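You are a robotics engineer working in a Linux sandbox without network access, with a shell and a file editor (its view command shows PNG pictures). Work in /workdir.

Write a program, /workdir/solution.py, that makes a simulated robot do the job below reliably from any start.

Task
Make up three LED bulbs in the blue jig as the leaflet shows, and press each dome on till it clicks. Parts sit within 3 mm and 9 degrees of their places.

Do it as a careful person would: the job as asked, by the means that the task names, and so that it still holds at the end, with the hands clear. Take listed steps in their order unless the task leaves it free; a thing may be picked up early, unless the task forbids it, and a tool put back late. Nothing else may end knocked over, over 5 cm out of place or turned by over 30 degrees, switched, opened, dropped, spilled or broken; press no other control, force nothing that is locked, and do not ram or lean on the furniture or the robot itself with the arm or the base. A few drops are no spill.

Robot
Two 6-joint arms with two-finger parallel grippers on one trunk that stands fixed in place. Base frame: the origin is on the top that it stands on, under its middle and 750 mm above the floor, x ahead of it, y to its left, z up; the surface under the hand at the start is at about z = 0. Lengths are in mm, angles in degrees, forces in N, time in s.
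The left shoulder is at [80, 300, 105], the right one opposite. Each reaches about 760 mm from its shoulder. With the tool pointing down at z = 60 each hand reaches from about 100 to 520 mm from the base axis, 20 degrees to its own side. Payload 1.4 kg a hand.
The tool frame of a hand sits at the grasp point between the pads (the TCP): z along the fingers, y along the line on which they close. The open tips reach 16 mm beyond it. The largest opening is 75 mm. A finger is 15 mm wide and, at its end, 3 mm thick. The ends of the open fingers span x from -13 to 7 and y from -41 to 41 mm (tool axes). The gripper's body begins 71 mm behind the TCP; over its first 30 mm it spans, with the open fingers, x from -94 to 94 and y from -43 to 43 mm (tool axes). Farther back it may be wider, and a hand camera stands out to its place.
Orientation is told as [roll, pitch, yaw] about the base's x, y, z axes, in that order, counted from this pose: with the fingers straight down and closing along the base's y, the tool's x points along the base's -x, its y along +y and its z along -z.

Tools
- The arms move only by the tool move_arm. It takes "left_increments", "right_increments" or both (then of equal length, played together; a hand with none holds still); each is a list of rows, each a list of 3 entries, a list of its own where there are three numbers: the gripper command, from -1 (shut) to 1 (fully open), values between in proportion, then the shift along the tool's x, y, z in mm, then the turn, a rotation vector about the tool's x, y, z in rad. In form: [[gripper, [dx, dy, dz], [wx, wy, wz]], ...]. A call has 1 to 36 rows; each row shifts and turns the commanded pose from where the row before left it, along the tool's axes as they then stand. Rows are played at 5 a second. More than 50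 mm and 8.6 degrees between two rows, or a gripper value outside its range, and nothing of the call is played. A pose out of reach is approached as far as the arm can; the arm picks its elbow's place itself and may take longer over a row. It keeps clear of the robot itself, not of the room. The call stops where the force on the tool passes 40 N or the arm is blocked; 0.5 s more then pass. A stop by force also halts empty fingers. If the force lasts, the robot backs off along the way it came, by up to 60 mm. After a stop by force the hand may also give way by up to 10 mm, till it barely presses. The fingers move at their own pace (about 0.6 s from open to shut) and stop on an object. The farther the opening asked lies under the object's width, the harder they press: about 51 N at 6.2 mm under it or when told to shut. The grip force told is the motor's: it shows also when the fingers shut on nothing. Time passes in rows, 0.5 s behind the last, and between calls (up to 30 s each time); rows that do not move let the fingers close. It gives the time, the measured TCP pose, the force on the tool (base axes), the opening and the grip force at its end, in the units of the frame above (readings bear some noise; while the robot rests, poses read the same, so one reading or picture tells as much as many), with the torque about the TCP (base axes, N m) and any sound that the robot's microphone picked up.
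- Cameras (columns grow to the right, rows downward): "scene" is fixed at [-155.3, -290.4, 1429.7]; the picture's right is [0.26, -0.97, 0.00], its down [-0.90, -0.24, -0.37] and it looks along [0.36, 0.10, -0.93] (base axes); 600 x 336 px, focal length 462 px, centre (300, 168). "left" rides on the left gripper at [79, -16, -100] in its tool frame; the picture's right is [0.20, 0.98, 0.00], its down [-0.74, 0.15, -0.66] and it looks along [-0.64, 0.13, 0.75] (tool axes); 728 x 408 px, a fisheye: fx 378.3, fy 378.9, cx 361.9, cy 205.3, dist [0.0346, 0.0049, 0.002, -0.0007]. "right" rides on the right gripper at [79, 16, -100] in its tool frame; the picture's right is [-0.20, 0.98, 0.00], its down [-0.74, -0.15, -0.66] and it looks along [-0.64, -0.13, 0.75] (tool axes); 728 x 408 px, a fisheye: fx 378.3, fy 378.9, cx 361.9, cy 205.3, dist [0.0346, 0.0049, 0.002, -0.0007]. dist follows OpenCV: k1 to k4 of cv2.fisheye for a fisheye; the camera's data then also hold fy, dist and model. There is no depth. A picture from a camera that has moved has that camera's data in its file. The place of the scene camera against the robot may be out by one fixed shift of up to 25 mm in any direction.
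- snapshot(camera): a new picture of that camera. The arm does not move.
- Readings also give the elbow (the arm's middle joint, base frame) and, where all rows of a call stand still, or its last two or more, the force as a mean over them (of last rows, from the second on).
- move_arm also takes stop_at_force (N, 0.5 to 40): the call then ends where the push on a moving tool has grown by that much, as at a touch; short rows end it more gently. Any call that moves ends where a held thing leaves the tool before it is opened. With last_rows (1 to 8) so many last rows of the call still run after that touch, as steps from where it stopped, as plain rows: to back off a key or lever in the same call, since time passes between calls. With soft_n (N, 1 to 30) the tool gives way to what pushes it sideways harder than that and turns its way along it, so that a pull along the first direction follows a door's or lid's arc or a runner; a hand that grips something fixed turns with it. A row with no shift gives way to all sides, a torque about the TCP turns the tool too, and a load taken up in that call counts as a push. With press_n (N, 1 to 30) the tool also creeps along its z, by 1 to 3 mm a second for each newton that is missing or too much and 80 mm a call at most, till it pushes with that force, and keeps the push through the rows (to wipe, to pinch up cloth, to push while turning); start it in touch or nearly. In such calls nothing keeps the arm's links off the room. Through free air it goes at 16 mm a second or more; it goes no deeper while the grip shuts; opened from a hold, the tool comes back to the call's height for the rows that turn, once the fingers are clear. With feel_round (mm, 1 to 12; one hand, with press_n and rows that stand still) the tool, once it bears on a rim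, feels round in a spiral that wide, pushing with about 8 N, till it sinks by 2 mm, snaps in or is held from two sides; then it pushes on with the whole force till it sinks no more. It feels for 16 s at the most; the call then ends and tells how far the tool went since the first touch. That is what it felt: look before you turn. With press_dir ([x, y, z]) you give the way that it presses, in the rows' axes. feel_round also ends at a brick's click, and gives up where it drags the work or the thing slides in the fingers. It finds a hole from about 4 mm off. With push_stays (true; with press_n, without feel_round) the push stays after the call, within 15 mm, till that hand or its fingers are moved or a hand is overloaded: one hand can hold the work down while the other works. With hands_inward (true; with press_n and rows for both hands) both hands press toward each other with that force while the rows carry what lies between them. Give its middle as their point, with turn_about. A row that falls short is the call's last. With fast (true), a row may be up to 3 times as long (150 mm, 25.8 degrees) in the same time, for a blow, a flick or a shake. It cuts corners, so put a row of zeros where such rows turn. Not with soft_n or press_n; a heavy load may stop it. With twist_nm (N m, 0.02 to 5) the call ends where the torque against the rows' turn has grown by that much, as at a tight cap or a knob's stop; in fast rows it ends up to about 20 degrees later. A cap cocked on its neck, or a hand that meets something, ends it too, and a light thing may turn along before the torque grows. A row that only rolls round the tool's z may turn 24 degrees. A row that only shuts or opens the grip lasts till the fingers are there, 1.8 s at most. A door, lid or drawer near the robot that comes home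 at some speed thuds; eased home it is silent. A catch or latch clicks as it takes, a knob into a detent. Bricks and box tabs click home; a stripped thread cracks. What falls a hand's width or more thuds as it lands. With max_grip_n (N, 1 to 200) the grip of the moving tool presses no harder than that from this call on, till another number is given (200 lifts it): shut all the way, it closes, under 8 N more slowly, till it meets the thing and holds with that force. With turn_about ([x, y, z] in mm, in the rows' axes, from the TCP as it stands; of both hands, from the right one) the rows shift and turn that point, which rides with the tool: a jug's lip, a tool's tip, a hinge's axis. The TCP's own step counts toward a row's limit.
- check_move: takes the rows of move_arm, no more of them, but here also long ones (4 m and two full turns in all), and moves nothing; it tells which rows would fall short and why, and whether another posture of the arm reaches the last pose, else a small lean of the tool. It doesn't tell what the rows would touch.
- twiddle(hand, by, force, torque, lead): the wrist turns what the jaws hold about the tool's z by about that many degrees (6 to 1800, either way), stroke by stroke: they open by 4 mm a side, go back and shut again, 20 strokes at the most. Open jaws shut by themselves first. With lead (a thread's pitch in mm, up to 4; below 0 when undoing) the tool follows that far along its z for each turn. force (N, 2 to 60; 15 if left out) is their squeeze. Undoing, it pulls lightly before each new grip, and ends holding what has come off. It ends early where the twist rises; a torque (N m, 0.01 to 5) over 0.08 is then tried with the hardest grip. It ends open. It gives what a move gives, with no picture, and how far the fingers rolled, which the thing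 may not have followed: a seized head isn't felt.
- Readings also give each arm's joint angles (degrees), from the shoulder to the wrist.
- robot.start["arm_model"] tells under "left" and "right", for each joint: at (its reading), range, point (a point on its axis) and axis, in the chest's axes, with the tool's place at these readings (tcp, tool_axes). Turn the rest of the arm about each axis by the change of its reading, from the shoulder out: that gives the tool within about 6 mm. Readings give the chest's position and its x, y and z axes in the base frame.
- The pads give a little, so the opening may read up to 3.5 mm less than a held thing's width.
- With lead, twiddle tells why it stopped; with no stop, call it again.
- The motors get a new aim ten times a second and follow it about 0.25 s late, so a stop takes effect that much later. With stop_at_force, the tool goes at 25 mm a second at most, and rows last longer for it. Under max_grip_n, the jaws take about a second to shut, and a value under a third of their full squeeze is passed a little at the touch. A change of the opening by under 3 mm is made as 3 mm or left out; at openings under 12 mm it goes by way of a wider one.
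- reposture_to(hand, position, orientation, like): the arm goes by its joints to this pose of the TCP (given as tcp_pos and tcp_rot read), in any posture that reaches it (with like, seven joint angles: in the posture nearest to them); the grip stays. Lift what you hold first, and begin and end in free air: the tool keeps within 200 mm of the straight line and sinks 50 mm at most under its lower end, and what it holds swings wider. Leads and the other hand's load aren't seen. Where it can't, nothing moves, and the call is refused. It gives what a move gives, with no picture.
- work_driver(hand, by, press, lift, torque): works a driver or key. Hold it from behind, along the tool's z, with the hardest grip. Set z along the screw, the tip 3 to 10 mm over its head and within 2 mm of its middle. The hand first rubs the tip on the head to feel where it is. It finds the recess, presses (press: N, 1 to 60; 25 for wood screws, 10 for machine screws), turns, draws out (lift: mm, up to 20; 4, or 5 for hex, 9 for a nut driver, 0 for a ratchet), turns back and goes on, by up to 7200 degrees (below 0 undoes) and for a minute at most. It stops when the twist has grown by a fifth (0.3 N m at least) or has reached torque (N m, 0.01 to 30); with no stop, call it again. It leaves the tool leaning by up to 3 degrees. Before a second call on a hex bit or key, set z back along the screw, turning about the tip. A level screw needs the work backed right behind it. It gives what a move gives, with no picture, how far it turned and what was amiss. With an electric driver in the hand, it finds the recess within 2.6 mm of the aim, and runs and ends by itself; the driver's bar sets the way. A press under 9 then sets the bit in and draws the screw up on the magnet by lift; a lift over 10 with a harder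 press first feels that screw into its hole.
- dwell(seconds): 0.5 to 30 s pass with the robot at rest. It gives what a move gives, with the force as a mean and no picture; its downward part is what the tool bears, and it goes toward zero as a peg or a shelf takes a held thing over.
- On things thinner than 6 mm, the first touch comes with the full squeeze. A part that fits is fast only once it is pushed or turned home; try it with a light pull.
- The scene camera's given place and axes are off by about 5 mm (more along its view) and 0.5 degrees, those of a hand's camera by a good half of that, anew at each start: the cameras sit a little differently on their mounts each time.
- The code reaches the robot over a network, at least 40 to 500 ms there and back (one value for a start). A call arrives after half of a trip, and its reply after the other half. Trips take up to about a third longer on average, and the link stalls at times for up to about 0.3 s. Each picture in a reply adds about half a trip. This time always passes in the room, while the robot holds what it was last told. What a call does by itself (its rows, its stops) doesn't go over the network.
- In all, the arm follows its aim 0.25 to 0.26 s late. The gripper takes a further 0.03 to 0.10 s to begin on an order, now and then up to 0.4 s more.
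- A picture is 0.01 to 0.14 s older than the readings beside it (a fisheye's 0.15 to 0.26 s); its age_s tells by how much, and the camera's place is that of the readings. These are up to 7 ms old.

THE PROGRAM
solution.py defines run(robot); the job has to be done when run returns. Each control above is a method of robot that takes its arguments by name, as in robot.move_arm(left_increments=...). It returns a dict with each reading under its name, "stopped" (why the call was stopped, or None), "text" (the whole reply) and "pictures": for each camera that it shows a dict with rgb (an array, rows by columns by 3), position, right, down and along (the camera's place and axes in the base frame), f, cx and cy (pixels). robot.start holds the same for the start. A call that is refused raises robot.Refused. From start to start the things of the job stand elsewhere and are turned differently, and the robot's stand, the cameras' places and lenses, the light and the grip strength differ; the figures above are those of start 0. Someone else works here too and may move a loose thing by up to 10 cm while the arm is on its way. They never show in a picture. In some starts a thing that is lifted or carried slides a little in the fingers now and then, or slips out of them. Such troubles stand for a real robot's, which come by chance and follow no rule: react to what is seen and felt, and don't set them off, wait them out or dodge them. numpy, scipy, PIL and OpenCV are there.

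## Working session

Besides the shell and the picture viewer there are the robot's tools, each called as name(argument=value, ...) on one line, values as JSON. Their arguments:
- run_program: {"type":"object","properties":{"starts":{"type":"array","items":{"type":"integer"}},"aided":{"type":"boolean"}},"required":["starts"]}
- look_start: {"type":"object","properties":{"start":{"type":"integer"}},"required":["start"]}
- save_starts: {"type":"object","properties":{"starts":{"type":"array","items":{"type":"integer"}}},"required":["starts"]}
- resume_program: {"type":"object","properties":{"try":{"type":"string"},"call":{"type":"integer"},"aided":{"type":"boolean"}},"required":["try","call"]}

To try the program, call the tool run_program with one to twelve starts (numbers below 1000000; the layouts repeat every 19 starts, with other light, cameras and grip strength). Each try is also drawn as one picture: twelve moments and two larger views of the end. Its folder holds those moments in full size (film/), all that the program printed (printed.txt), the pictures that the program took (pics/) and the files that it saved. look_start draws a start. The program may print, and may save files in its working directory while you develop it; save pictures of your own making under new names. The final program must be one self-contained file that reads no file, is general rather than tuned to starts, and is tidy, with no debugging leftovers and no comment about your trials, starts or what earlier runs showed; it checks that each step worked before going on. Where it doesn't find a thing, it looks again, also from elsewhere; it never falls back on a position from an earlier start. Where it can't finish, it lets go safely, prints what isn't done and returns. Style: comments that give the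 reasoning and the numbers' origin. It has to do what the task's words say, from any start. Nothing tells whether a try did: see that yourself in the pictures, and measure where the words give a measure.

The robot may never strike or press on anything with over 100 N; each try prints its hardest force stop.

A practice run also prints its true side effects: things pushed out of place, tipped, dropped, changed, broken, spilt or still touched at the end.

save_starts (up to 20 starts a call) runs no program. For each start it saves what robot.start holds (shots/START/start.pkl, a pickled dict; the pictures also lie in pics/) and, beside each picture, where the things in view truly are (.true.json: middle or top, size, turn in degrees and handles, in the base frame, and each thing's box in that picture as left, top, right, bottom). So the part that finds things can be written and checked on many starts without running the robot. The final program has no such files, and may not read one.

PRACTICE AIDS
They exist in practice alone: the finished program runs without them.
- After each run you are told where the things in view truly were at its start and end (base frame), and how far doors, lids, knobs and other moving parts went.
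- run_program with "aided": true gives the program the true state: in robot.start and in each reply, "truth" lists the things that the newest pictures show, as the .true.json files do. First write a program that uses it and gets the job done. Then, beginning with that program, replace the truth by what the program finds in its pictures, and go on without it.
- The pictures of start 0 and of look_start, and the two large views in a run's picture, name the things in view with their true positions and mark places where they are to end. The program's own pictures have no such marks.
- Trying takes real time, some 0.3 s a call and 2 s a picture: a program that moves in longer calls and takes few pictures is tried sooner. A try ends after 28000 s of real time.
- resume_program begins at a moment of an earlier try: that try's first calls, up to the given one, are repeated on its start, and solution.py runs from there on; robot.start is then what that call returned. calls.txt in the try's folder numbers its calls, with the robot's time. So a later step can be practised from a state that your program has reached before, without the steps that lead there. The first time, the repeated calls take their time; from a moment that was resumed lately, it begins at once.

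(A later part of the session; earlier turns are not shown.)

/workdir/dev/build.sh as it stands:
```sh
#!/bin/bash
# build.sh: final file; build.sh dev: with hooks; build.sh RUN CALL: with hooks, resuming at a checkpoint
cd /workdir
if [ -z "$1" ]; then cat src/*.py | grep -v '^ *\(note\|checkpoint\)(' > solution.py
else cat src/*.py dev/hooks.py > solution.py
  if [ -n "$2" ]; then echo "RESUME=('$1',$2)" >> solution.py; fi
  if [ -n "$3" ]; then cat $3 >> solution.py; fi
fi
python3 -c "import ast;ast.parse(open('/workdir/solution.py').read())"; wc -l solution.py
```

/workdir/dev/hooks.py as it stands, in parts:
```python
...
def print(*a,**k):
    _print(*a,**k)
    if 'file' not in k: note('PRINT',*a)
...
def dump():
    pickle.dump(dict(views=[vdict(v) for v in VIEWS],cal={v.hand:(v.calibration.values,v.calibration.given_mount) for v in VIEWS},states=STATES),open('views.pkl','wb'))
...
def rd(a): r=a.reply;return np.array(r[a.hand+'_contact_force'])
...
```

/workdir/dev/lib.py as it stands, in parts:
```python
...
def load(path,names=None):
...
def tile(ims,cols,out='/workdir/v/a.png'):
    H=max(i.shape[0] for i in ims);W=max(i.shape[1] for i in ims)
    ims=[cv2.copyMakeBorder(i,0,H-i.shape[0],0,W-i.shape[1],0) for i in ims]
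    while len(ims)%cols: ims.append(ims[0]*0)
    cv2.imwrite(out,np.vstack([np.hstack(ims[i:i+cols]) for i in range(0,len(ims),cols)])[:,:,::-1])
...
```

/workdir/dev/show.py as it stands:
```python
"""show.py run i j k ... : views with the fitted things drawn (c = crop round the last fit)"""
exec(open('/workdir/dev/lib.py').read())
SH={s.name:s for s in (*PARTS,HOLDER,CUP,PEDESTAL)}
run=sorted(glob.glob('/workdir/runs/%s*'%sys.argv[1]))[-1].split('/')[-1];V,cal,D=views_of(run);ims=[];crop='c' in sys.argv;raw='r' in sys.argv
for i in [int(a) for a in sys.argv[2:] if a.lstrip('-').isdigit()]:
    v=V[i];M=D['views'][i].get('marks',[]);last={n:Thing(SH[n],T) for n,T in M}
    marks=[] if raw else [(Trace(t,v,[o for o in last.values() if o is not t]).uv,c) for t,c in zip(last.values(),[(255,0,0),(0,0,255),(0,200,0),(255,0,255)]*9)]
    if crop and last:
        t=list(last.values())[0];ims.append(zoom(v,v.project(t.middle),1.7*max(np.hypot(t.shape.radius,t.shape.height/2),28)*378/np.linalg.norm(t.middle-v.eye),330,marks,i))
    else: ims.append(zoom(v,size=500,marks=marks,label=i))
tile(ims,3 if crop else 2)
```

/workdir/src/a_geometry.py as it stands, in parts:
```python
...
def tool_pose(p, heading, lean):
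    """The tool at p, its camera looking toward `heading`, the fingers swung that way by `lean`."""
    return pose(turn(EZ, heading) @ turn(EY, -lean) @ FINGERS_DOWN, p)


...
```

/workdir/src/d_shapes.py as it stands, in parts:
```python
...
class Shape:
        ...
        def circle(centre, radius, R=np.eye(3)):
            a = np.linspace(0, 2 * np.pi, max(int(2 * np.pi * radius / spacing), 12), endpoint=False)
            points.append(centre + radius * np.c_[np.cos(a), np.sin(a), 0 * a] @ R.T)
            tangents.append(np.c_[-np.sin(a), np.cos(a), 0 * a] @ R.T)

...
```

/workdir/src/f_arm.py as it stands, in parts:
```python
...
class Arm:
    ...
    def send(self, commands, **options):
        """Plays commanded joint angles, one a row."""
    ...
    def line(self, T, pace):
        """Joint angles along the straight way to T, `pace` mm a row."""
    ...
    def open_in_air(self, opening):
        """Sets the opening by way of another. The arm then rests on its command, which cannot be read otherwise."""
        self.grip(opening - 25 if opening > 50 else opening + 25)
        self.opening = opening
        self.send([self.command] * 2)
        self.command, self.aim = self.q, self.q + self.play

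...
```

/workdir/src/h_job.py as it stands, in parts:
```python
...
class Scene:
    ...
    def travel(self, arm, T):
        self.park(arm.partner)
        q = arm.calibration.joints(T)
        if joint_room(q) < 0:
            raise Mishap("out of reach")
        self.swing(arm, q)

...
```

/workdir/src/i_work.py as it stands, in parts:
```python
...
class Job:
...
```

run_program(starts=[0], aided=true)

```text
start 0: the program crashed; ended at 655 s after 502 calls; force stops 0; side effects: none; picture: runs/022_start0/film.png
truly, at the start (base frame, mm): bulb housing middle [219.0, 10.0, 45.0], turned -36.0 degrees; green driver board middle [485.0, 31.0, 26.0], turned -47.0 degrees; yellow-dotted lamp plate middle [304.0, -400.0, 26.0], turned -90.0 degrees; bulb housing middle [484.0, 147.0, 45.0], turned 123.0 degrees; green driver board middle [244.0, -104.0, 26.0], turned -107.0 degrees; yellow-dotted lamp plate middle [304.0, -475.0, 26.0], turned -90.0 degrees; bulb housing middle [405.0, 246.0, 45.0], turned 159.0 degrees; green driver board middle [229.0, 237.0, 26.0], turned 66.0 degrees; yellow-dotted lamp plate middle [304.0, -550.0, 26.0], turned -90.0 degrees; opal dome middle [430.0, -220.0, 35.0], turned -148.0 degrees; opal dome middle [436.0, -542.0, 35.0], turned 166.0 degrees; opal dome middle [366.0, -629.0, 35.0], turned 64.0 degrees; bulb job board middle [359.0, -190.0, 19.0], turned -90.0 degrees; blue bulb jig middle [314.0, -190.0, 35.0], turned -90.0 degrees; bulb leaflet middle [626.0, -209.0, 133.0], turned -90.0 degrees
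truly, at the end (base frame, mm): bulb housing middle [314.0, -190.0, 73.0], turned -92.0 degrees; green driver board middle [314.0, -285.0, 94.0], turned -70.0 degrees; yellow-dotted lamp plate middle [304.0, -400.0, 26.0], turned -90.0 degrees; bulb housing middle [314.0, -285.0, 73.0], turned 86.0 degrees; green driver board middle [315.0, -190.0, 94.0], turned -87.0 degrees; yellow-dotted lamp plate middle [304.0, -475.0, 26.0], turned -90.0 degrees; bulb housing middle [314.0, -95.0, 73.0], turned 93.0 degrees; green driver board middle [314.0, -95.0, 94.0], turned 37.0 degrees; yellow-dotted lamp plate middle [314.0, -285.0, 99.0], turned -57.0 degrees; opal dome middle [430.0, -220.0, 35.0], turned -148.0 degrees; opal dome middle [436.0, -542.0, 35.0], turned 166.0 degrees; opal dome middle [366.0, -629.0, 35.0], turned 64.0 degrees; blue bulb jig middle [314.0, -190.0, 35.0], turned -90.0 degrees; bulb job board middle [359.0, -190.0, 19.0], turned -90.0 degrees; bulb leaflet middle [626.0, -209.0, 133.0], turned -90.0 degrees
Trying again: the housing's pins did not find the slots
Trying again: the housing is not where it was
Trying again: the fingers met something
Trying again: out of reach
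Traceback (most recent call last):
  File "solution.py", line 1703, in work
    self.advance(shape)
    ~~~~~~~~~~~~^^^^^^^
  File "solution.py", line 1671, in advance
    self.carry.insert(holder, scene.bulbs[scene.bench.holders.index(holder)])
    ~~~~~~~~~~~~~~~~~^^^^^^^^^^^^^^^^^^^^^^^^^^^^^^^^^^^^^^^^^^^^^^^^^^^^^^^^
  File "solution.py", line 1588, in insert
    self.let_go()
    ~~~~~~~~~~~^^
  File "solution.py", line 1502, in let_go
    arm.go(backed_off(arm.tool, BACK_OFF - 18))
    ~~~~~~^^^^^^^^^^^^^^^^^^^^^^^^^^^^^^^^^^^^^
  File "solution.py", line 1017, in go
    self.follow(self.line(T, pace), **options)
                ~~~~~~~~~^^^^^^^^^
  File "solution.py", line 1012, in line
    raise Mishap("out of reach")
<run_path>.Mishap: out of reach

During handling of the above exception, another exception occurred:

Traceback (most recent call last):
  File "solution.py", line 1776, in run
    try: job.work()
         ~~~~~~~~^^
  File "solution.py", line 1706, in work
    self.recover()
    ~~~~~~~~~~~~^^
  File "solution.py", line 1691, in recover
    arm.go(backed_off(arm.tool, 30), pace=6)
    ~~~~~~^^^^^^^^^^^^^^^^^^^^^^^^^^^^^^^^^^
  File "solution.py", line 1017, in go
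    self.follow(self.line(T, pace), **options)
                ~~~~~~~~~^^^^^^^^^
  File "solution.py", line 1012, in line
    raise Mishap("out of reach")
<run_path>.Mishap: out of reach
```

```bash
cd /workdir; grep -v "  push" runs/022_start0/log.txt | cut -c1-200 | head -190
```

```text
[52 v24] calibrated [311 258 248 437 369 398 403 285 353 400 507 246 412 376 364 165 118 386 332 278 469 510 346 427   4] [ 1.73  0.48  0.29 -1.75 -3.17 -6.22 -0.16  2.95 -1.77  0.21 -1.13 -0.    0.34
[52 v24] found [('ho', [484.0, 130.0, 45.0], 1, np.float64(0.93)), ('ho', [410.0, 233.0, 45.0], 1, np.float64(0.88)), ('ho', [212.0, 6.0, 45.0], 0, np.float64(0.8)), ('dr', [232.0, -110.0, 26.0], 1, n
[52 v24] CHECKPOINT 52 cpu 23
[52 v24] pins -24.08 1.29
[52 v24] PLAN housing left 2.44 lean 30 h 56.0 [410.03 233.45  45.28] 0.96 -> [ 302.54 -103.93   40.  ] 0.0
[58 v25] take housing left 30 [410.03 233.45  45.28] 0.96 [-0.63  0.26  0.21  0.03  0.61  0.  ] 0.76
[60 v25] at [-0.01  1.12 -0.81  0.16  0.31  0.02]
[62 v25] gap 54.1 55.6 [ 0.14  1.08 -0.73  0.14  0.26  0.03] 34.3
[65 v26] held [-1.04 -0.8   0.79  0.58 -0.05 -0.33] 0.85
[65 v26]   nest [0.01 0.22] [np.float64(0.8269230769230769)] off [-0.22  0.16 11.48] 0.68
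[67 v27] held [ 0.3  -0.04 -0.44  0.24 -0.07 -0.14] 0.82
[67 v27]   nest [-0.05 -0.34] [np.float64(0.8453791608453028)] off [-1.2   2.96 -4.71] 1.08
[69 v28] held [-0.15 -0.16  0.22  0.13  0.32 -0.08] 0.79
[69 v28]   nest [-0.03  0.38] [np.float64(0.8226352796709081)] off [ 0.47 -0.17 -1.31] 0.59
[72 v28] peck 0 0 14.56
[74 v29] held [-0.   -0.05 -0.04  0.11 -0.02 -0.06] 0.84
[74 v29]   nest [ 0.03 -0.07] [np.float64(0.8378417081497718)] off [-1.1   0.97  1.73] 0.2
[76 v30] held [-0.04  0.02  0.03 -0.01 -0.04  0.  ] 0.82
[76 v30]   nest [-0.02  0.01] [np.float64(0.8392387406057085)] off [ 0.43  0.96 -0.08] 0.05
[78 v31] held [-0.05 -0.03  0.07  0.02  0.01 -0.01] 0.83
[78 v31]   nest [ 0.16 -0.2 ] [np.float64(0.8019154957272319)] off [-0.15  2.44 -2.26] 0.57
[80 v32] held [ 0.16 -0.   -0.18 -0.01 -0.07  0.01] 0.84
[80 v32]   nest [-0.14  0.25] [np.float64(0.8477791771768334)] off [ 0.78 -0.14 -0.98] 0.23
[88 v32] peck 0 0 -1.03
[93 v33] seated housing [ 0.12 -0.95 -0.29  0.36  0.21 -0.  ] 0.78
[93 v33] CHECKPOINT 93 cpu 25
[93 v33] pins -60.0 1.26
[93 v33] PLAN housing left 6.08 lean 50 h 56.0 [484.26 130.42  45.45] 1.41 -> [ 298.09 -198.92   40.  ] 0.0
[98 v34] take housing left 50 [484.26 130.42  45.45] 1.41 [-0.03 -0.3   1.04 -0.42  0.21 -0.01] 0.95
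[100 v34] at [-0.93 -0.49 -1.28 -0.11  0.39 -0.3 ]
[102 v34] gap 54.1 55.6 [-0.12  0.23 -0.99 -0.03  0.07 -0.02] 33.7
[105 v35] held [-0.11  0.25 -1.04  0.03 -0.47 -0.04] 1.03
[105 v35]   nest [ 1.41 -2.37] [] off [ 0.4   4.87 12.6 ] 0.3
[107 v36] held [ 0.34 -0.02 -0.45 -0.09  0.03  0.11] 1.01
[107 v36]   nest [ 0.39 -0.29] [] off [-1.5   4.02 -4.41] 0.99
[109 v37] held [-0.64  0.08  0.75  0.06 -0.04 -0.07] 1.01
[109 v37]   nest [0.03 0.64] [] off [-0.91 -1.87 -2.18] 0.27
[111 v38] held [-0.01  0.    0.02  0.03 -0.01 -0.03] 1.03
[111 v38]   nest [ 1.45 -1.57] [] off [0.03 0.7  1.4 ] 0.26
[112 v38] peck 0 0 20.64
[114 v39] held [-0.08  0.04  0.1  -0.03  0.01  0.04] 1.04
[114 v39]   nest [-1.36  0.71] [] off [3.52 0.74 1.46] 0.47
[116 v40] held [ 0.1  -0.04 -0.17  0.01 -0.01 -0.02] 1.04
[116 v40]   nest [ 0.25 -0.25] [] off [ 0.33  0.66 -1.32] 0.25
[118 v40] peck 0 0 18.79
[120 v41] held [ 1.25  0.13 -3.49 -0.32 -0.49  0.37] 0.99
[120 v41]   nest [-0.27  0.29] [] off [-1.47  4.76  2.01] 0.92
[122 v42] held [ 0.09  0.04 -0.17 -0.12 -0.    0.14] 0.96
[122 v42]   nest [-0.25  1.06] [] off [-0.2  -0.06 -0.83] 0.44
[123 v42] peck 1 0 21.64
[125 v43] held [ 1.04  0.04 -2.99 -0.21 -0.47  0.24] 0.78
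[125 v43]   nest [ 0.55 -0.78] [] off [-1.23  3.14  2.39] 0.16
[127 v44] held [ 0.02  0.02 -0.03 -0.06  0.    0.07] 0.78
[127 v44]   nest [-0.06  0.28] [] off [0.83 1.46 1.2 ] 0.23
[129 v45] held [ 0.08  0.09 -0.13 -0.04 -0.01  0.05] 0.82
[129 v45]   nest [-0.44  0.07] [] off [-0.87  0.68 -1.27] 0.42
[134 v45]   twist 6 [ 1.02 -0.72 -3.61]
[135 v45]   twist 12 [ 2.94  0.3  -3.7 ]
[136 v45]   twist 18 [ 3.64  0.95 -4.26]
[137 v45]   twist 24 [ 3.09  3.08 -4.9 ]
[138 v45]   twist 30 [ 3.56  1.43 -4.54]
[139 v45]   twist 18 [ 2.13  3.3  -3.48]
[140 v45]   twist 12 [ 0.94  3.27 -3.54]
[141 v45]   twist 6 [ 0.02  4.46 -3.64]
[142 v45]   twist 0 [ 0.43  5.34 -4.31]
[143 v45]   twist -6 [ 0.12  5.6  -4.95]
[144 v45]   twist -12 [-0.85  6.38 -5.59]
[145 v45]   twist -18 [ 0.5   4.69 -7.41]
[146 v45]   twist -24 [ 2.01  4.02 -7.7 ]
[147 v45]   twist -30 [ 2.26  3.85 -7.84]
[147 v45] PRINT Trying again: the housing's pins did not find the slots
[150 v46] held [ 1.17  0.93  1.21 -0.76  0.92  0.87] 0.57
[163 v49] confirm housing 0.84 [484.64 133.76  45.29] 0.69
[163 v49] pins -60.12 0.39
[163 v49] PLAN housing right 6.42 lean 50 h 56.0 [484.64 133.76  45.29] 0.69 -> [ 298.09 -198.92   40.  ] 0.0
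[169 v50] take housing right 50 [484.64 133.76  45.29] 0.69 [-1.45 -0.43 -0.34 -2.75  4.88 -0.04] 0.4
[174 v52] confirm housing 0.92 [484.96 134.06  45.21] 1.12
[174 v52] PRINT Trying again: the housing is not where it was
[175 v52] pins -57.18 0.94
[175 v52] PLAN housing right 7.76 lean 50 h 56.0 [484.96 134.06  45.21] 1.12 -> [ 293.6  -293.84   40.  ] 0.0
[181 v53] take housing right 50 [484.96 134.06  45.21] 1.12 [0.03 0.77 2.58 0.19 1.45 0.01] 0.68
[183 v53] at [-1.27 -0.64 -1.01 -0.19  0.34 -0.1 ]
[185 v53] gap 54.1 55.6 [ 0.23  0.98  3.37  0.25 -0.07 -0.16] 33.6
[188 v54] held [-0.08 -0.85 -1.18  0.12  1.26 -0.15] 0.92
[188 v54]   nest [-0.66  0.68] [] off [-6.27 -2.34  9.86] 2.07
[190 v55] held [-0.62 -0.1   0.67  0.17 -0.05 -0.21] 0.74
[190 v55]   nest [-0.29  0.3 ] [] off [ 1.38 -0.06  0.76] 0.45
[192 v56] held [-0.71 -0.04  0.89  0.06 -0.01 -0.08] 0.8
[192 v56]   nest [-0.36 -0.02] [] off [-1.87 -0.31 -1.68] 0.68
[194 v57] held [ 0.06  0.01 -0.09  0.01 -0.01 -0.01] 0.82
[194 v57]   nest [-0.1   0.18] [] off [-1.37  1.14 -1.06] 0.31
[198 v57] peck 0 0 15.1
[200 v58] held [ 1.06  0.06 -1.09 -0.15  0.1   0.19] 0.86
[200 v58]   nest [ 0.05 -0.26] [] off [-4.53 -2.92 -3.43] 1.21
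[202 v59] held [-1.07 -0.11  1.29  0.11 -0.03 -0.14] 0.77
[202 v59]   nest [-0.16  0.2 ] [] off [-0.82 -1.68 -0.34] 0.88
[204 v60] held [-0.15  0.    0.23  0.01 -0.02 -0.01] 0.79
[204 v60]   nest [0.21 0.03] [] off [0.62 5.37 1.53] 0.68
[206 v61] held [ 0.03 -0.02 -0.08  0.03  0.05 -0.03] 0.8
[206 v61]   nest [-0.17  0.06] [] off [-0.36  2.64 -1.79] 0.51
[210 v61] peck 0 0 17.1
[212 v62] held [ 1.06  0.45 -2.58 -0.27 -0.37  0.34] 0.82
[212 v62]   nest [ 0.72 -0.62] [] off [-7.65  0.67 -2.74] 0.69
[214 v63] held [ 1.08  0.06 -1.39  0.03  0.01 -0.03] 0.92
[214 v63]   nest [-0.55  0.4 ] [] off [-5.24  2.66 -4.04] 1.35
[216 v64] held [-0.87  0.01  0.89 -0.16 -0.1   0.19] 0.9
[216 v64]   nest [-0.21  0.1 ] [] off [-0.41  0.14 -1.13] 0.35
[219 v64] peck 1 0 15.91
[221 v65] held [-0.12 -0.07  0.38  0.08  0.02 -0.09] 0.78
[221 v65]   nest [ 0.09 -0.08] [] off [-0.69 -0.48 -3.36] 1.03
[223 v66] held [ 0.1   0.03  0.01 -0.1   0.06  0.12] 0.95
[223 v66]   nest [0.13 0.2 ] [] off [0.52 2.07 2.35] 0.43
[225 v67] held [-0.01  0.01 -0.26  0.04 -0.05 -0.05] 0.9
[225 v67]   nest [-0.37  0.01] [] off [-0.52  1.63 -1.23] 0.27
[227 v68] held [-0.03 -0.02  0.3  -0.03  0.06  0.04] 0.95
[227 v68]   nest [ 0.28 -0.1 ] [] off [0.08 0.6  0.64] 0.38
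[229 v68] peck -1 0 17.66
[231 v69] held [ 1.18  0.2  -1.92  0.08 -0.11 -0.1 ] 0.88
[231 v69]   nest [ 0.18 -0.26] [] off [-6.37  0.44 -3.13] 0.95
[233 v70] held [-0.93 -0.17  1.02  0.1  -0.06 -0.12] 0.85
[233 v70]   nest [-0.44  0.37] [] off [-0.54  0.48 -2.41] 1.12
[235 v70] peck 0 1 17.73
[237 v71] held [-0.05 -0.1   0.17  0.13  0.11 -0.16] 0.88
[237 v71]   nest [ 0.42 -0.23] [] off [-2.15  3.64 -3.77] 1.44
[239 v72] held [-0.07  0.11 -0.08 -0.16 -0.1   0.2 ] 0.89
[239 v72]   nest [-0.35  0.11] [] off [-1.97  0.92 -1.33] 0.48
[241 v73] held [-0.01  0.    0.15 -0.06  0.04  0.08] 0.91
[241 v73]   nest [0.17 0.06] [] off [-1.62 -0.03 -1.17] 0.18
[243 v74] held [ 1.31  0.29 -1.76 -0.13 -0.03  0.16] 0.93
[243 v74]   nest [ 0.08 -0.21] [] off [-3.73 -0.04 -3.53] 0.55
[252 v74] peck 0 -1 -0.12
[257 v75] seated housing [ 3.36 -0.93 -0.45 -0.6  -1.02 -0.  ] 0.88
[257 v75] CHECKPOINT 257 cpu 32
[257 v75] pins -36.16 0.65
[257 v75] PLAN housing right 1.04 lean 20 h 56.0 [212.42   5.71  45.07] 0.15 -> [ 298.09 -198.92   40.  ] 0.0
[262 v76] take housing right 20 [212.42   5.71  45.07] 0.15 [ 0.27 -0.01 -0.67  0.04 -0.17 -0.  ] 0.76
[264 v76] at [ 0.22  0.27 -1.94 -0.55  0.43 -0.12]
[266 v76] gap 54.1 55.6 [ 0.41  0.61 -3.15 -0.41  0.36 -0.13] 33.9
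[269 v77] held [ 7.22 -0.2  -1.74 -0.14  6.15  0.05] 0.79
[269 v77]   nest [0.24 0.23] [np.float64(0.8476263059682092)] off [-13.69  -4.49   0.91] 8.0
[271 v78] held [-0.19 -0.06  0.27  0.08 -0.   -0.04] 0.83
[271 v78]   nest [-0.74 -0.15] [np.float64(0.8830968479555974)] off [ 0.41  1.92 -1.08] 0.77
[273 v79] held [-0.03 -0.    0.08  0.    0.04 -0.  ] 0.83
[273 v79]   nest [ 0.01 -0.02] [np.float64(0.8841354941773742)] off [-0.19  1.17 -0.39] 0.35
[275 v80] held [ 0.35  0.04 -0.45 -0.02  0.06  0.01] 0.77
[275 v80]   nest [0.42 0.01] [np.float64(0.8121265548398462)] off [-2.91 -0.53 -3.59] 0.99
[284 v80] peck 0 0 -0.38
[289 v81] seated housing [ 0.17  0.19 -0.72 -0.06  0.25  0.  ] 0.69
[289 v81] CHECKPOINT 289 cpu 33
[289 v81] PLAN driver board right 5.26 lean 40 h 18.0 [233.02 232.3   25.83] 0.66 -> [ 302.54 -103.93   79.  ] 0.0
[294 v82] take driver board right 40 [233.02 232.3   25.83] 0.66 [-0.28  0.24  0.02  1.38 -0.89 -0.01] 0.77
[296 v82] at [-0.9  -0.28 -3.89 -0.21  0.19  0.15]
[298 v82] gap 8.8 9.6 [-0.73  0.41 -2.02 -0.19  0.18  0.18] 34.7
[301 v83] held [-0.89 -0.54  0.37  0.23 -2.86 -0.18] 0.68
[301 v83]   nest [0.05 0.58] [np.float64(0.6573385826380361)] off [0.04 1.44 6.11] 2.19
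[303 v84] held [-0.48 -0.11  0.48  0.03 -1.18 -0.02] 0.73
[303 v84]   nest [0.09 0.18] [np.float64(0.6980799391663474)] off [ 0.27  1.32 -3.91] 0.55
[305 v85] held [-0.29 -0.07  0.34  0.03 -0.49 -0.02] 0.75
[305 v85]   nest [-0.02 -0.01] [np.float64(0.6257172090632582)] off [ 0.89  0.45 -4.41] 0.21
[307 v86] held [ 0.28  0.08 -0.32  0.08  0.53 -0.06] 0.73
[307 v86]   nest [0.03 0.09] [np.float64(0.6767867786895984)] off [-0.8  -0.06 -1.62] 1.03
[318 v86] peck 0 0 0.17
[323 v87] seated driver board [-0.14 -0.21  0.2  -1.32  1.84  0.  ] 0.0
[323 v87] CHECKPOINT 323 cpu 35
[323 v87] PLAN driver board right 5.46 lean 40 h 18.0 [ 232.06 -109.71   25.67] 1.07 -> [ 293.6  -293.84   79.  ] 0.0
[328 v88] take driver board right 40 [ 232.06 -109.71   25.67] 1.07 [ 0.65  0.09 -0.31  0.19 -1.8  -0.03] 0.73
[330 v88] at [-1.08 -0.95 -4.54 -0.8   0.43  0.41]
[330 v88] PRINT Trying again: the fingers met something
[331 v88] PLAN driver board right 6.92 lean 30 h 18.0 [ 232.06 -109.71   25.67] 1.07 -> [ 298.09 -198.92   79.  ] 0.0
[336 v89] take driver board right 30 [ 232.06 -109.71   25.67] 1.07 [ 0.65 -0.24 -0.47 -1.21 -1.25 -0.03] 0.69
[338 v89] at [ 0.15 -0.87 -2.38 -0.63  0.13  0.18]
[340 v89] gap 8.8 9.6 [ 0.32 -0.36 -2.1  -0.47  0.08  0.19] 31.1
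[343 v90] held [-1.19 -0.64  0.44  0.26 -1.79 -0.14] 0.79
[343 v90]   nest [-0.16  0.21] [np.float64(0.7350794177818043)] off [ 0.43  0.83 10.58] 1.02
[345 v91] held [-0.27 -0.16  0.27  0.15 -0.5  -0.08] 0.77
[345 v91]   nest [ 0.16 -0.18] [np.float64(0.7128274256572326)] off [ 1.21 -0.4  -1.98] 0.14
[347 v92] held [-0.1  -0.    0.05  0.13 -0.21 -0.07] 0.76
[347 v92]   nest [0.01 0.11] [np.float64(0.6717759605712363)] off [-1.4  -0.09 -2.42] 0.26
[349 v93] held [ 0.29  0.09 -0.45  0.16  0.19 -0.08] 0.79
[349 v93]   nest [-0.02 -0.09] [np.float64(0.7191601609471013)] off [0.89 1.19 3.28] 0.29
[361 v93] peck 0 0 0.11
[366 v94] seated driver board [ 1.17 -0.7   0.91  0.05 -0.53  0.  ] 0.0
[366 v94] CHECKPOINT 366 cpu 38
[366 v94] PLAN driver board right 2.83 lean 30 h 18.0 [479.82  14.09  25.54] 1.43 -> [ 293.6  -293.84   79.  ] 0.0
[371 v95] take driver board right 30 [479.82  14.09  25.54] 1.43 [ 0.24  0.51 -0.13  0.95 -0.85  0.03] 0.68
[373 v95] at [-0.92 -0.7  -1.66 -0.18  0.19 -0.04]
[375 v95] gap 8.8 9.6 [-0.89 -0.68 -1.41 -0.15  0.15 -0.04] 32.8
[378 v96] held [ 0.51 -0.45 -0.23  0.17 -0.3  -0.1 ] 0.73
[378 v96]   nest [-0.33 -0.08] [np.float64(0.7209488997239656)] off [-5.01  0.26  6.58] 0.83
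[380 v97] held [-0.38  0.01  0.48  0.05 -0.55 -0.03] 0.7
```

```bash
cd /workdir; cat > dev/e5.py <<'EOF'
def work(self):
    sc=self.scene;arm=sc.arms[1]
    sc.travel(arm,tool_pose([310,-200,150],22,20));arm.open_in_air(30)
    R=[]
    for j in range(5):
        n=dict([(0,8),(1,13),(2,12),(3,10),(4,10)])[j]
        for d in [0.1]*n+[-0.1]*(2*n)+[0.1]*(2*n-2):
            arm.send([arm.command+d*np.eye(6)[j]]);R.append((j,arm.command.copy(),arm.q.copy(),np.array(arm.reply['right_joint angles']),arm.reply['time'],rd(arm)))
    pickle.dump(R,open('stairs.pkl','wb'))
Job.work=work
EOF
dev/build.sh 022_start0 52 dev/e5.py
```

```text
1790 solution.py
```

resume_program(try="022_start0", call=52)

```text
start 0: the program ran to its end; ended at 303 s after 260 calls; force stops 0; side effects: none; picture: runs/023_start0/film.png
truly, at the start (base frame, mm): bulb housing middle [219.0, 10.0, 45.0], turned -36.0 degrees; green driver board middle [485.0, 31.0, 26.0], turned -47.0 degrees; yellow-dotted lamp plate middle [304.0, -400.0, 26.0], turned -90.0 degrees; bulb housing middle [484.0, 147.0, 45.0], turned 123.0 degrees; green driver board middle [244.0, -104.0, 26.0], turned -107.0 degrees; yellow-dotted lamp plate middle [304.0, -475.0, 26.0], turned -90.0 degrees; bulb housing middle [405.0, 246.0, 45.0], turned 159.0 degrees; green driver board middle [229.0, 237.0, 26.0], turned 66.0 degrees; yellow-dotted lamp plate middle [304.0, -550.0, 26.0], turned -90.0 degrees; opal dome middle [430.0, -220.0, 35.0], turned -148.0 degrees; opal dome middle [436.0, -542.0, 35.0], turned 166.0 degrees; opal dome middle [366.0, -629.0, 35.0], turned 64.0 degrees; bulb job board middle [359.0, -190.0, 19.0], turned -90.0 degrees; blue bulb jig middle [314.0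, -190.0, 35.0], turned -90.0 degrees; bulb leaflet middle [626.0, -209.0, 133.0], turned -90.0 degrees
truly, at the end (base frame, mm): bulb housing middle [219.0, 10.0, 45.0], turned -36.0 degrees; green driver board middle [485.0, 31.0, 26.0], turned -47.0 degrees; yellow-dotted lamp plate middle [304.0, -400.0, 26.0], turned -90.0 degrees; bulb housing middle [484.0, 147.0, 45.0], turned 123.0 degrees; green driver board middle [244.0, -104.0, 26.0], turned -107.0 degrees; yellow-dotted lamp plate middle [304.0, -475.0, 26.0], turned -90.0 degrees; bulb housing middle [405.0, 246.0, 45.0], turned 159.0 degrees; green driver board middle [229.0, 237.0, 26.0], turned 66.0 degrees; yellow-dotted lamp plate middle [304.0, -550.0, 26.0], turned -90.0 degrees; opal dome middle [430.0, -220.0, 35.0], turned -148.0 degrees; opal dome middle [436.0, -542.0, 35.0], turned 166.0 degrees; opal dome middle [366.0, -629.0, 35.0], turned 64.0 degrees; blue bulb jig middle [314.0, -190.0, 35.0], turned -90.0 degrees; bulb job board middle [359.0, -190.0, 19.0], turned -90.0 degrees; bulb leaflet middle [626.0, -209.0, 133.0], turned -90.0 degrees
```

```bash
cd /workdir; cat > dev/plot.py <<'EOF'
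import cv2,numpy as np
def plot(series,size=(330,300),label='',xr=None,yr=None):
    im=np.full((size[1],size[0],3),255,np.uint8);X=np.concatenate([s[0] for s in series]);Y=np.concatenate([s[1] for s in series])
    x0,x1=xr or (X.min(),X.max());y0,y1=yr or (Y.min(),Y.max())
    f=lambda x,y:(int(15+(x-x0)/(x1-x0+1e-9)*(size[0]-30)),int(size[1]-15-(y-y0)/(y1-y0+1e-9)*(size[1]-40)))
    cv2.line(im,f(x0,0),f(x1,0),(200,200,200));cv2.line(im,f(0,y0),f(0,y1),(200,200,200))
    for s,c in zip(series,[(200,0,0),(0,0,220),(0,150,0),(200,0,200),(0,160,160),(90,90,90)]*3):
        P=[f(x,y) for x,y in zip(s[0],s[1])]
        if len(s)<3:
            for a,b in zip(P,P[1:]): cv2.line(im,a,b,c,1,cv2.LINE_AA)
        for p in P: cv2.circle(im,p,2,c,-1)
    cv2.putText(im,'%s x %.2f..%.2f y %.2f..%.2f'%(label,x0,x1,y0,y1),(3,13),0,.4,(0,0,0),1,cv2.LINE_AA);return im
EOF
python3 - <<'EOF'
exec(open('/workdir/dev/lib.py').read());exec(open('/workdir/dev/plot.py').read())
R=pickle.load(open('runs/023_start0/stairs.pkl','rb'));ims=[]
for j in range(5):
    S=[r for r in R if r[0]==j];c=np.array([r[1] for r in S]);q=np.array([r[2] for r in S]);a=np.array([r[3] for r in S])[:,[0,1,3,4,5,6]]
    c0=c[0,j]-.1
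    ims.append(plot([(c[:,j]-c0,q[:,j]-c0),(c[:,j]-c0,a[:,j]-c0),(c[:,j]-c0,c[:,j]-c0)],label='J%d'%(j+1)))
    print(j,'others sd ik',np.diff(q,axis=0).std(0)/1.41,'joint',np.diff(a,axis=0).std(0)/1.41,'drift',q[-1]-q[0],'dt',np.diff([r[4] for r in S]).mean())
tile(ims,3)
EOF
```

```text
0 others sd ik [0.07 0.02 0.02 0.01 0.03 0.06] joint [0.07 0.   0.   0.   0.03 0.05] drift [ 0.24  0.03 -0.   -0.03 -0.11 -0.24] dt 0.7945945945945944
1 others sd ik [0.05 0.11 0.03 0.03 0.04 0.03] joint [0.05 0.12 0.03 0.03 0.03 0.03] drift [ 0.01  0.51  0.01  0.18 -0.15 -0.01] dt 0.7967741935483872
2 others sd ik [0.05 0.04 0.08 0.03 0.03 0.03] joint [0.05 0.03 0.08 0.03 0.02 0.02] drift [ 0.19  0.56  0.53  0.    0.03 -0.13] dt 0.8035087719298247
3 others sd ik [0.04 0.03 0.04 0.13 0.04 0.03] joint [0.03 0.   0.03 0.13 0.03 0.01] drift [-0.21  0.05  0.27  0.49 -0.19 -0.12] dt 0.7957446808510645
4 others sd ik [0.07 0.02 0.03 0.03 0.07 0.04] joint [0.07 0.   0.01 0.04 0.06 0.03] drift [ 0.19 -0.02 -0.06  0.45  0.39  0.16] dt 0.7914893617021286
```

View /workdir/v/a.png

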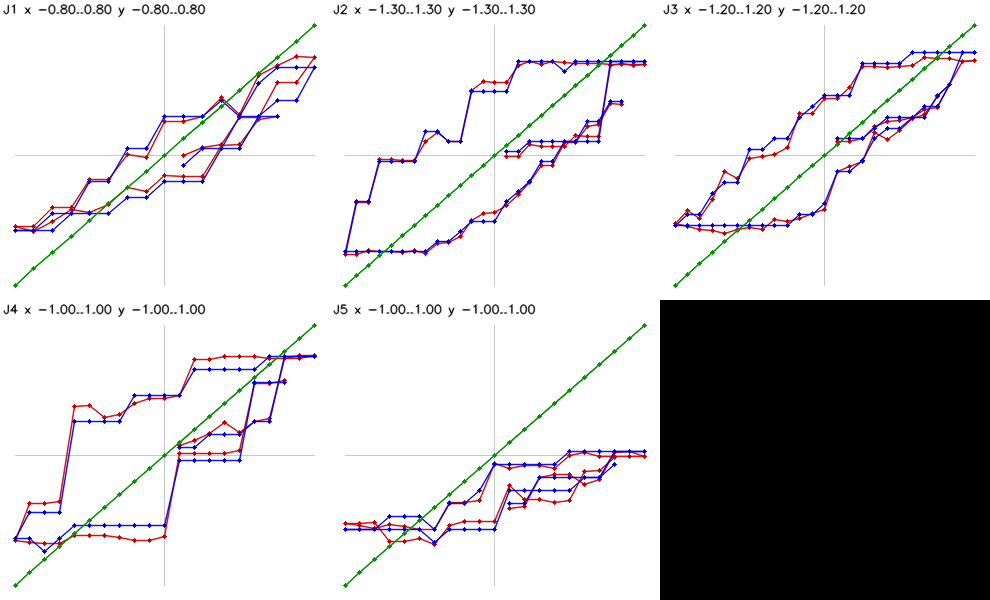

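```bash
cd /workdir; sed -n '/^\[366 v94\] PLAN/,$p' runs/022_start0/log.txt | grep -v "held" | cut -c1-170 | head -75; grep -A12 '^\[69 v28\]   nest' runs/022_start0/log.txt | grep push;grep -A12 '^\[80 v32\]   nest' runs/022_start0/log.txt | grep push; python3 dev/show.py 022 28 38 76 77 86 87 c
```

```text
[366 v94] PLAN driver board right 2.83 lean 30 h 18.0 [479.82  14.09  25.54] 1.43 -> [ 293.6  -293.84   79.  ] 0.0
[371 v95] take driver board right 30 [479.82  14.09  25.54] 1.43 [ 0.24  0.51 -0.13  0.95 -0.85  0.03] 0.68
[373 v95] at [-0.92 -0.7  -1.66 -0.18  0.19 -0.04]
[375 v95] gap 8.8 9.6 [-0.89 -0.68 -1.41 -0.15  0.15 -0.04] 32.8
[378 v96]   nest [-0.33 -0.08] [np.float64(0.7209488997239656)] off [-5.01  0.26  6.58] 0.83
[380 v97]   nest [-0.08 -0.  ] [np.float64(0.6091269034107799)] off [ 1.4   0.41 -3.05] 0.1
[382 v98]   nest [0.06 0.01] [np.float64(0.674385070800542)] off [-1.02  0.21 -1.26] 0.1
[383 v98]   push 26.95 [-1.25  0.77 -1.16]
[384 v98]   push 23.91 [-0.42  0.76  0.67]
[385 v98]   push 20.86 [-0.29  0.76 -0.94]
[386 v98]   push 17.82 [-0.15  1.05  0.51]
[387 v98]   push 14.77 [-0.34  1.05  0.2 ]
[388 v98]   push 11.73 [-0.64  1.44  0.04]
[389 v98]   push 8.68 [0.3  1.36 0.1 ]
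[390 v98]   push 5.64 [ 0.04  1.37 -0.61]
[391 v98]   push 2.59 [-0.43  1.17 -0.6 ]
[392 v98]   push -0.45 [-0.99  1.1  -1.5 ]
[393 v98]   push -3.5 [-0.77  0.3  -4.03]
[393 v98] peck 0 0 0.53
[398 v99] seated driver board [ 0.56  0.13  0.37  0.74 -1.27 -0.  ] 0.0
[398 v99] CHECKPOINT 398 cpu 40
[398 v99] PLAN lamp plate right 1.14 lean 10 h 9.3 [ 271.12 -558.32   25.98] 0.53 -> [ 293.6  -293.84   93.  ] 0.0
[403 v100] take lamp plate right 10 [ 271.12 -558.32   25.98] 0.53 [ 0.05 -0.02 -0.22  0.45  0.23 -0.  ] 0.79
[405 v100] at [-0.17  0.19  0.28  0.12  0.05  0.07]
[407 v100] gap 17.0 18.0 [ 0.05  0.18  0.32  0.13  0.02 -0.13] 23.1
[410 v101]   nest [-0.39 -1.13] [np.float64(0.6855642212625696)] off [-3.85 -0.26  6.4 ] 0.24
[412 v102]   nest [-0.08  0.15] [np.float64(0.6673723817010024)] off [ 1.81  0.15 -0.58] 0.1
[414 v103]   nest [ 0.03 -0.07] [np.float64(0.6714621510101411)] off [-1.75 -0.72 -3.81] 0.64
[416 v104]   nest [-0.03 -0.02] [np.float64(0.6710883330351077)] off [ 0.07 -0.61 -0.  ] 0.28
[417 v104]   push 13.64 [-1.26  0.44 -1.68]
[418 v104]   push 10.79 [-1.26  0.08 -2.94]
[418 v104] peck 0 0 13.72
[420 v105]   nest [ 0.16 -0.16] [np.float64(0.6797293158245711)] off [ 0.33 -0.18  1.07] 0.12
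[421 v105]   push 13.64 [-0.69 -0.54 -0.05]
[422 v105]   push 10.79 [ 0.12 -1.11  0.36]
[423 v105]   push 7.93 [-0.55 -1.19 -0.82]
[424 v105]   push 5.07 [-2.22 -1.25 -1.4 ]
[425 v105]   push 2.21 [-2.82 -1.42 -3.45]
[425 v105] peck 0 0 5.66
[427 v106]   nest [-0.49  0.36] [np.float64(0.6803085032700676)] off [0.04 1.11 1.85] 0.46
[429 v107]   nest [-0.18 -0.05] [np.float64(0.6735554694545243)] off [ 0.27  0.92 -1.15] 0.11
[431 v108]   nest [ 0.1  -0.11] [np.float64(0.6294740407803011)] off [ 0.1  -0.51 -1.65] 0.41
[432 v108]   push 13.64 [-1.82  0.43 -1.09]
[433 v108]   push 10.79 [-1.36  0.35 -3.18]
[433 v108] peck 1 0 13.97
[435 v109]   nest [ 0.09 -0.03] [np.float64(0.6704774663053442)] off [ 2.42 -0.67  0.67] 0.24
[437 v110]   nest [-0.04 -0.05] [np.float64(0.6699082487500797)] off [-1.54  0.18 -0.9 ] 0.03
[439 v111]   nest [0.02 0.03] [np.float64(0.6385798122368288)] off [-0.48  0.39 -0.63] 1.11
[440 v111]   push 13.64 [-1.01  0.    0.46]
[441 v111]   push 10.79 [-0.71 -0.25  0.08]
[442 v111]   push 7.93 [-0.89 -0.26  0.05]
[443 v111]   push 5.07 [-3.49 -0.27 -1.62]
[444 v111]   push 2.21 [-3.86 -0.28 -2.  ]
[445 v111]   push -0.64 [-3.38 -0.25 -4.19]
[445 v111] peck -1 0 3.55
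[447 v112]   nest [-0.12  0.23] [np.float64(0.6585169596305913)] off [ 0.01 -1.54  1.47] 4.84
[449 v113]   nest [-0.16  0.07] [np.float64(0.6676036729547702)] off [ 0.09  0.19 -1.04] 0.34
[450 v113]   push 13.64 [-1.35  0.14  0.18]
[451 v113]   push 10.79 [-0.04  0.19 -0.14]
[452 v113]   push 7.93 [-0.02  0.11  0.  ]
[453 v113]   push 5.07 [-3.    0.05 -1.27]
[454 v113]   push 2.21 [-3.59 -0.22 -2.37]
[455 v113]   push -0.64 [-3.26 -0.2  -3.98]
[455 v113] peck 0 1 3.34
[457 v114]   nest [-0.25  0.  ] [np.float64(0.6827755727331292)] off [1.51 1.61 1.39] 4.51
[459 v115]   nest [ 0.47 -0.18] [np.float64(0.7586225035579838)] off [1.35 0.36 0.07] 0.19
[461 v116]   nest [0.03 0.11] [np.float64(0.7036709531750823)] off [ 1.58 -0.08 -0.72] 0.1
[463 v117]   nest [ 0.13 -0.21] [np.float64(0.7264006864511089)] off [-1.02 -0.24 -0.9 ] 0.05
[464 v117]   push 13.64 [-0.61 -0.68 -0.4 ]
[465 v117]   push 10.79 [-0.21 -0.89 -1.1 ]
[466 v117]   push 7.93 [ 0.12 -0.88 -0.59]
[467 v117]   push 5.07 [-1.19 -1.02  0.18]
[468 v117]   push 2.21 [-2.67 -1.   -1.98]
[469 v117]   push -0.64 [-2.58 -1.01 -3.63]
[469 v117] peck 0 -1 2.99
[70 v28]   push 17.94 [ 0.53  0.7  -1.71]
[71 v28]   push 14.88 [ 0.75  0.24 -1.27]
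[72 v28]   push 11.81 [ 0.23  1.   -2.75]
[81 v32]   push 17.94 [ 0.4  -0.37  1.61]
[82 v32]   push 14.88 [-0.33  1.    0.34]
[83 v32]   push 11.81 [-0.48  1.33  0.98]
[84 v32]   push 8.75 [-0.17  1.3   0.12]
[85 v32]   push 5.69 [-0.29  1.44 -0.04]
[86 v32]   push 2.62 [-0.12  1.27  0.89]
[87 v32]   push -0.44 [0.01 1.54 0.02]
[88 v32]   push -3.5 [-0.39  2.46 -2.47]
```

View /workdir/v/a.png

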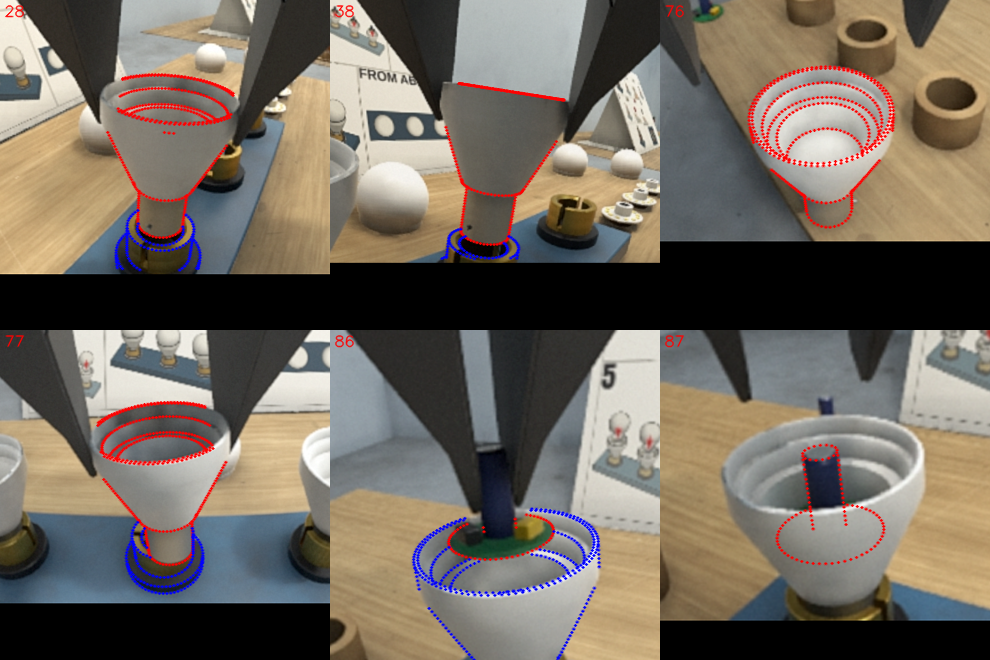

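```bash
cd /workdir; cat > dev/e6.py <<'EOF'
def work(self):
    sc=self.scene;arm=sc.arms[1];rng=np.random.default_rng(0);R=[]
    for P in (tool_pose([310,-200,150],22,20),tool_pose([450,-420,110],-20,30)):
        sc.travel(arm,P);c0=arm.q.copy()
        for k in range(24):
            a,b=[(75,56),(28,9),(75,30)][k%3];arm.opening=a;arm.send([c0]*2)
            d=rng.uniform(-1,1,6);arm.send([c0+2*d]);arm.send([c0+.3*d]);q1=arm.q.copy()
            arm.opening=b;arm.send([arm.command]*2,max_grip_n=200 if k%2 else 30);q2=arm.q.copy()
            R.append((k,q1-arm.command,q2-arm.command))
    pickle.dump(R,open('free.pkl','wb'))
Job.work=work
EOF
dev/build.sh 022_start0 52 dev/e6.py
```

```text
1791 solution.py
```

resume_program(try="022_start0", call=52)

```text
start 0: the program ran to its end; ended at 302 s after 195 calls; force stops 0; side effects: none; picture: runs/024_start0/film.png
truly, at the start (base frame, mm): bulb housing middle [219.0, 10.0, 45.0], turned -36.0 degrees; green driver board middle [485.0, 31.0, 26.0], turned -47.0 degrees; yellow-dotted lamp plate middle [304.0, -400.0, 26.0], turned -90.0 degrees; bulb housing middle [484.0, 147.0, 45.0], turned 123.0 degrees; green driver board middle [244.0, -104.0, 26.0], turned -107.0 degrees; yellow-dotted lamp plate middle [304.0, -475.0, 26.0], turned -90.0 degrees; bulb housing middle [405.0, 246.0, 45.0], turned 159.0 degrees; green driver board middle [229.0, 237.0, 26.0], turned 66.0 degrees; yellow-dotted lamp plate middle [304.0, -550.0, 26.0], turned -90.0 degrees; opal dome middle [430.0, -220.0, 35.0], turned -148.0 degrees; opal dome middle [436.0, -542.0, 35.0], turned 166.0 degrees; opal dome middle [366.0, -629.0, 35.0], turned 64.0 degrees; bulb job board middle [359.0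, -190.0, 19.0], turned -90.0 degrees; blue bulb jig middle [314.0, -190.0, 35.0], turned -90.0 degrees; bulb leaflet middle [626.0, -209.0, 133.0], turned -90.0 degrees
truly, at the end (base frame, mm): bulb housing middle [219.0, 10.0, 45.0], turned -36.0 degrees; green driver board middle [485.0, 31.0, 26.0], turned -47.0 degrees; yellow-dotted lamp plate middle [304.0, -400.0, 26.0], turned -90.0 degrees; bulb housing middle [484.0, 147.0, 45.0], turned 123.0 degrees; green driver board middle [244.0, -104.0, 26.0], turned -107.0 degrees; yellow-dotted lamp plate middle [304.0, -475.0, 26.0], turned -90.0 degrees; bulb housing middle [405.0, 246.0, 45.0], turned 159.0 degrees; green driver board middle [229.0, 237.0, 26.0], turned 66.0 degrees; yellow-dotted lamp plate middle [304.0, -550.0, 26.0], turned -90.0 degrees; opal dome middle [430.0, -220.0, 35.0], turned -148.0 degrees; opal dome middle [436.0, -542.0, 35.0], turned 166.0 degrees; opal dome middle [366.0, -629.0, 35.0], turned 64.0 degrees; bulb leaflet middle [626.0, -209.0, 133.0], turned -90.0 degrees; bulb job board middle [359.0, -190.0, 19.0], turned -90.0 degrees; blue bulb jig middle [314.0, -190.0, 35.0], turned -90.0 degrees
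```

```bash
cd /workdir; python3 - <<'EOF'
exec(open('/workdir/dev/lib.py').read())
R=pickle.load(open(sorted(glob.glob('runs/*/free.pkl'))[-1],'rb'))
for S in (R[:24],R[24:]):
    A=np.array([r[1] for r in S]);B=np.array([r[2] for r in S])
    print('before mean',A.mean(0),'sd',A.std(0));print('after mean',B.mean(0),'sd',B.std(0))
    for m in range(3): print(m,'slope',np.array([np.polyfit(A[m::3,j],B[m::3,j],1)[0] for j in range(6)]),'sd',B[m::3].std(0))
    for m in range(2): print('force',m,'slope',np.array([np.polyfit(A[m::2,j],B[m::2,j],1)[0] for j in range(6)]),'sd',B[m::2].std(0))
for r in R[:8]: print(r)
EOF
```

```text
before mean [-0.1   0.16 -0.04  0.19 -0.04 -0.14] sd [0.2  0.43 0.47 0.34 0.23 0.27]
after mean [-0.15  0.16 -0.03  0.19 -0.07 -0.13] sd [0.17 0.34 0.43 0.27 0.2  0.19]
0 slope [0.71 0.74 0.89 0.69 0.87 0.7 ] sd [0.16 0.39 0.39 0.2  0.18 0.19]
1 slope [0.85 1.09 0.92 0.83 0.84 0.75] sd [0.14 0.28 0.44 0.28 0.17 0.19]
2 slope [0.76 0.65 0.87 0.7  0.77 0.58] sd [0.18 0.34 0.35 0.26 0.23 0.2 ]
force 0 slope [0.77 0.67 0.88 0.64 0.77 0.54] sd [0.15 0.36 0.45 0.25 0.22 0.15]
force 1 slope [0.86 0.87 0.9  0.86 0.86 0.71] sd [0.17 0.33 0.38 0.3  0.17 0.23]
before mean [-0.06  0.37 -0.02  0.31 -0.11 -0.06] sd [0.23 0.46 0.56 0.28 0.23 0.27]
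after mean [-0.06  0.38 -0.07  0.28 -0.09 -0.05] sd [0.17 0.42 0.4  0.19 0.19 0.22]
0 slope [0.66 0.92 0.78 0.61 0.59 0.79] sd [0.18 0.37 0.47 0.23 0.16 0.22]
1 slope [0.83 0.86 0.58 0.7  0.85 0.73] sd [0.19 0.41 0.35 0.19 0.18 0.25]
2 slope [0.57 0.94 0.59 0.23 0.7  0.75] sd [0.12 0.43 0.27 0.14 0.21 0.19]
force 0 slope [0.68 0.95 0.61 0.38 0.46 0.73] sd [0.12 0.46 0.37 0.15 0.15 0.23]
force 1 slope [0.7  0.85 0.62 0.53 0.91 0.79] sd [0.2  0.37 0.36 0.23 0.22 0.21]
(0, array([-0.18, -0.54, -0.7 , -0.26, -0.04,  0.17]), array([-0.25, -0.26, -0.64,  0.1 , -0.07,  0.01]))
(1, array([ 0.03,  0.26, -0.25,  0.92,  0.18, -0.48]), array([-0.01,  0.18, -0.19,  0.86,  0.11, -0.15]))
(2, array([ 0.15, -0.88,  0.17, -0.38,  0.04, -0.11]), array([ 0.06, -0.33,  0.15, -0.01, -0.  , -0.12]))
(3, array([-0.18, -0.26, -0.62, -0.18,  0.  , -0.05]), array([-0.33, -0.23, -0.6 , -0.14,  0.04, -0.19]))
(4, array([-0.06, -0.11,  0.65,  0.63,  0.23, -0.03]), array([-0.2 , -0.18,  0.7 ,  0.55,  0.11, -0.07]))
(5, array([-0.16, -0.18, -0.5 ,  0.31,  0.12, -0.37]), array([-0.19, -0.18, -0.47,  0.29,  0.01, -0.4 ]))
(6, array([-0.06,  0.7 ,  0.58,  0.21, -0.03, -0.19]), array([-0.13,  0.73,  0.53,  0.24, -0.16, -0.26]))
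(7, array([ 0.09,  0.07,  0.15,  0.53, -0.17, -0.06]), array([-0.06,  0.03,  0.27,  0.25, -0.26,  0.  ]))
```

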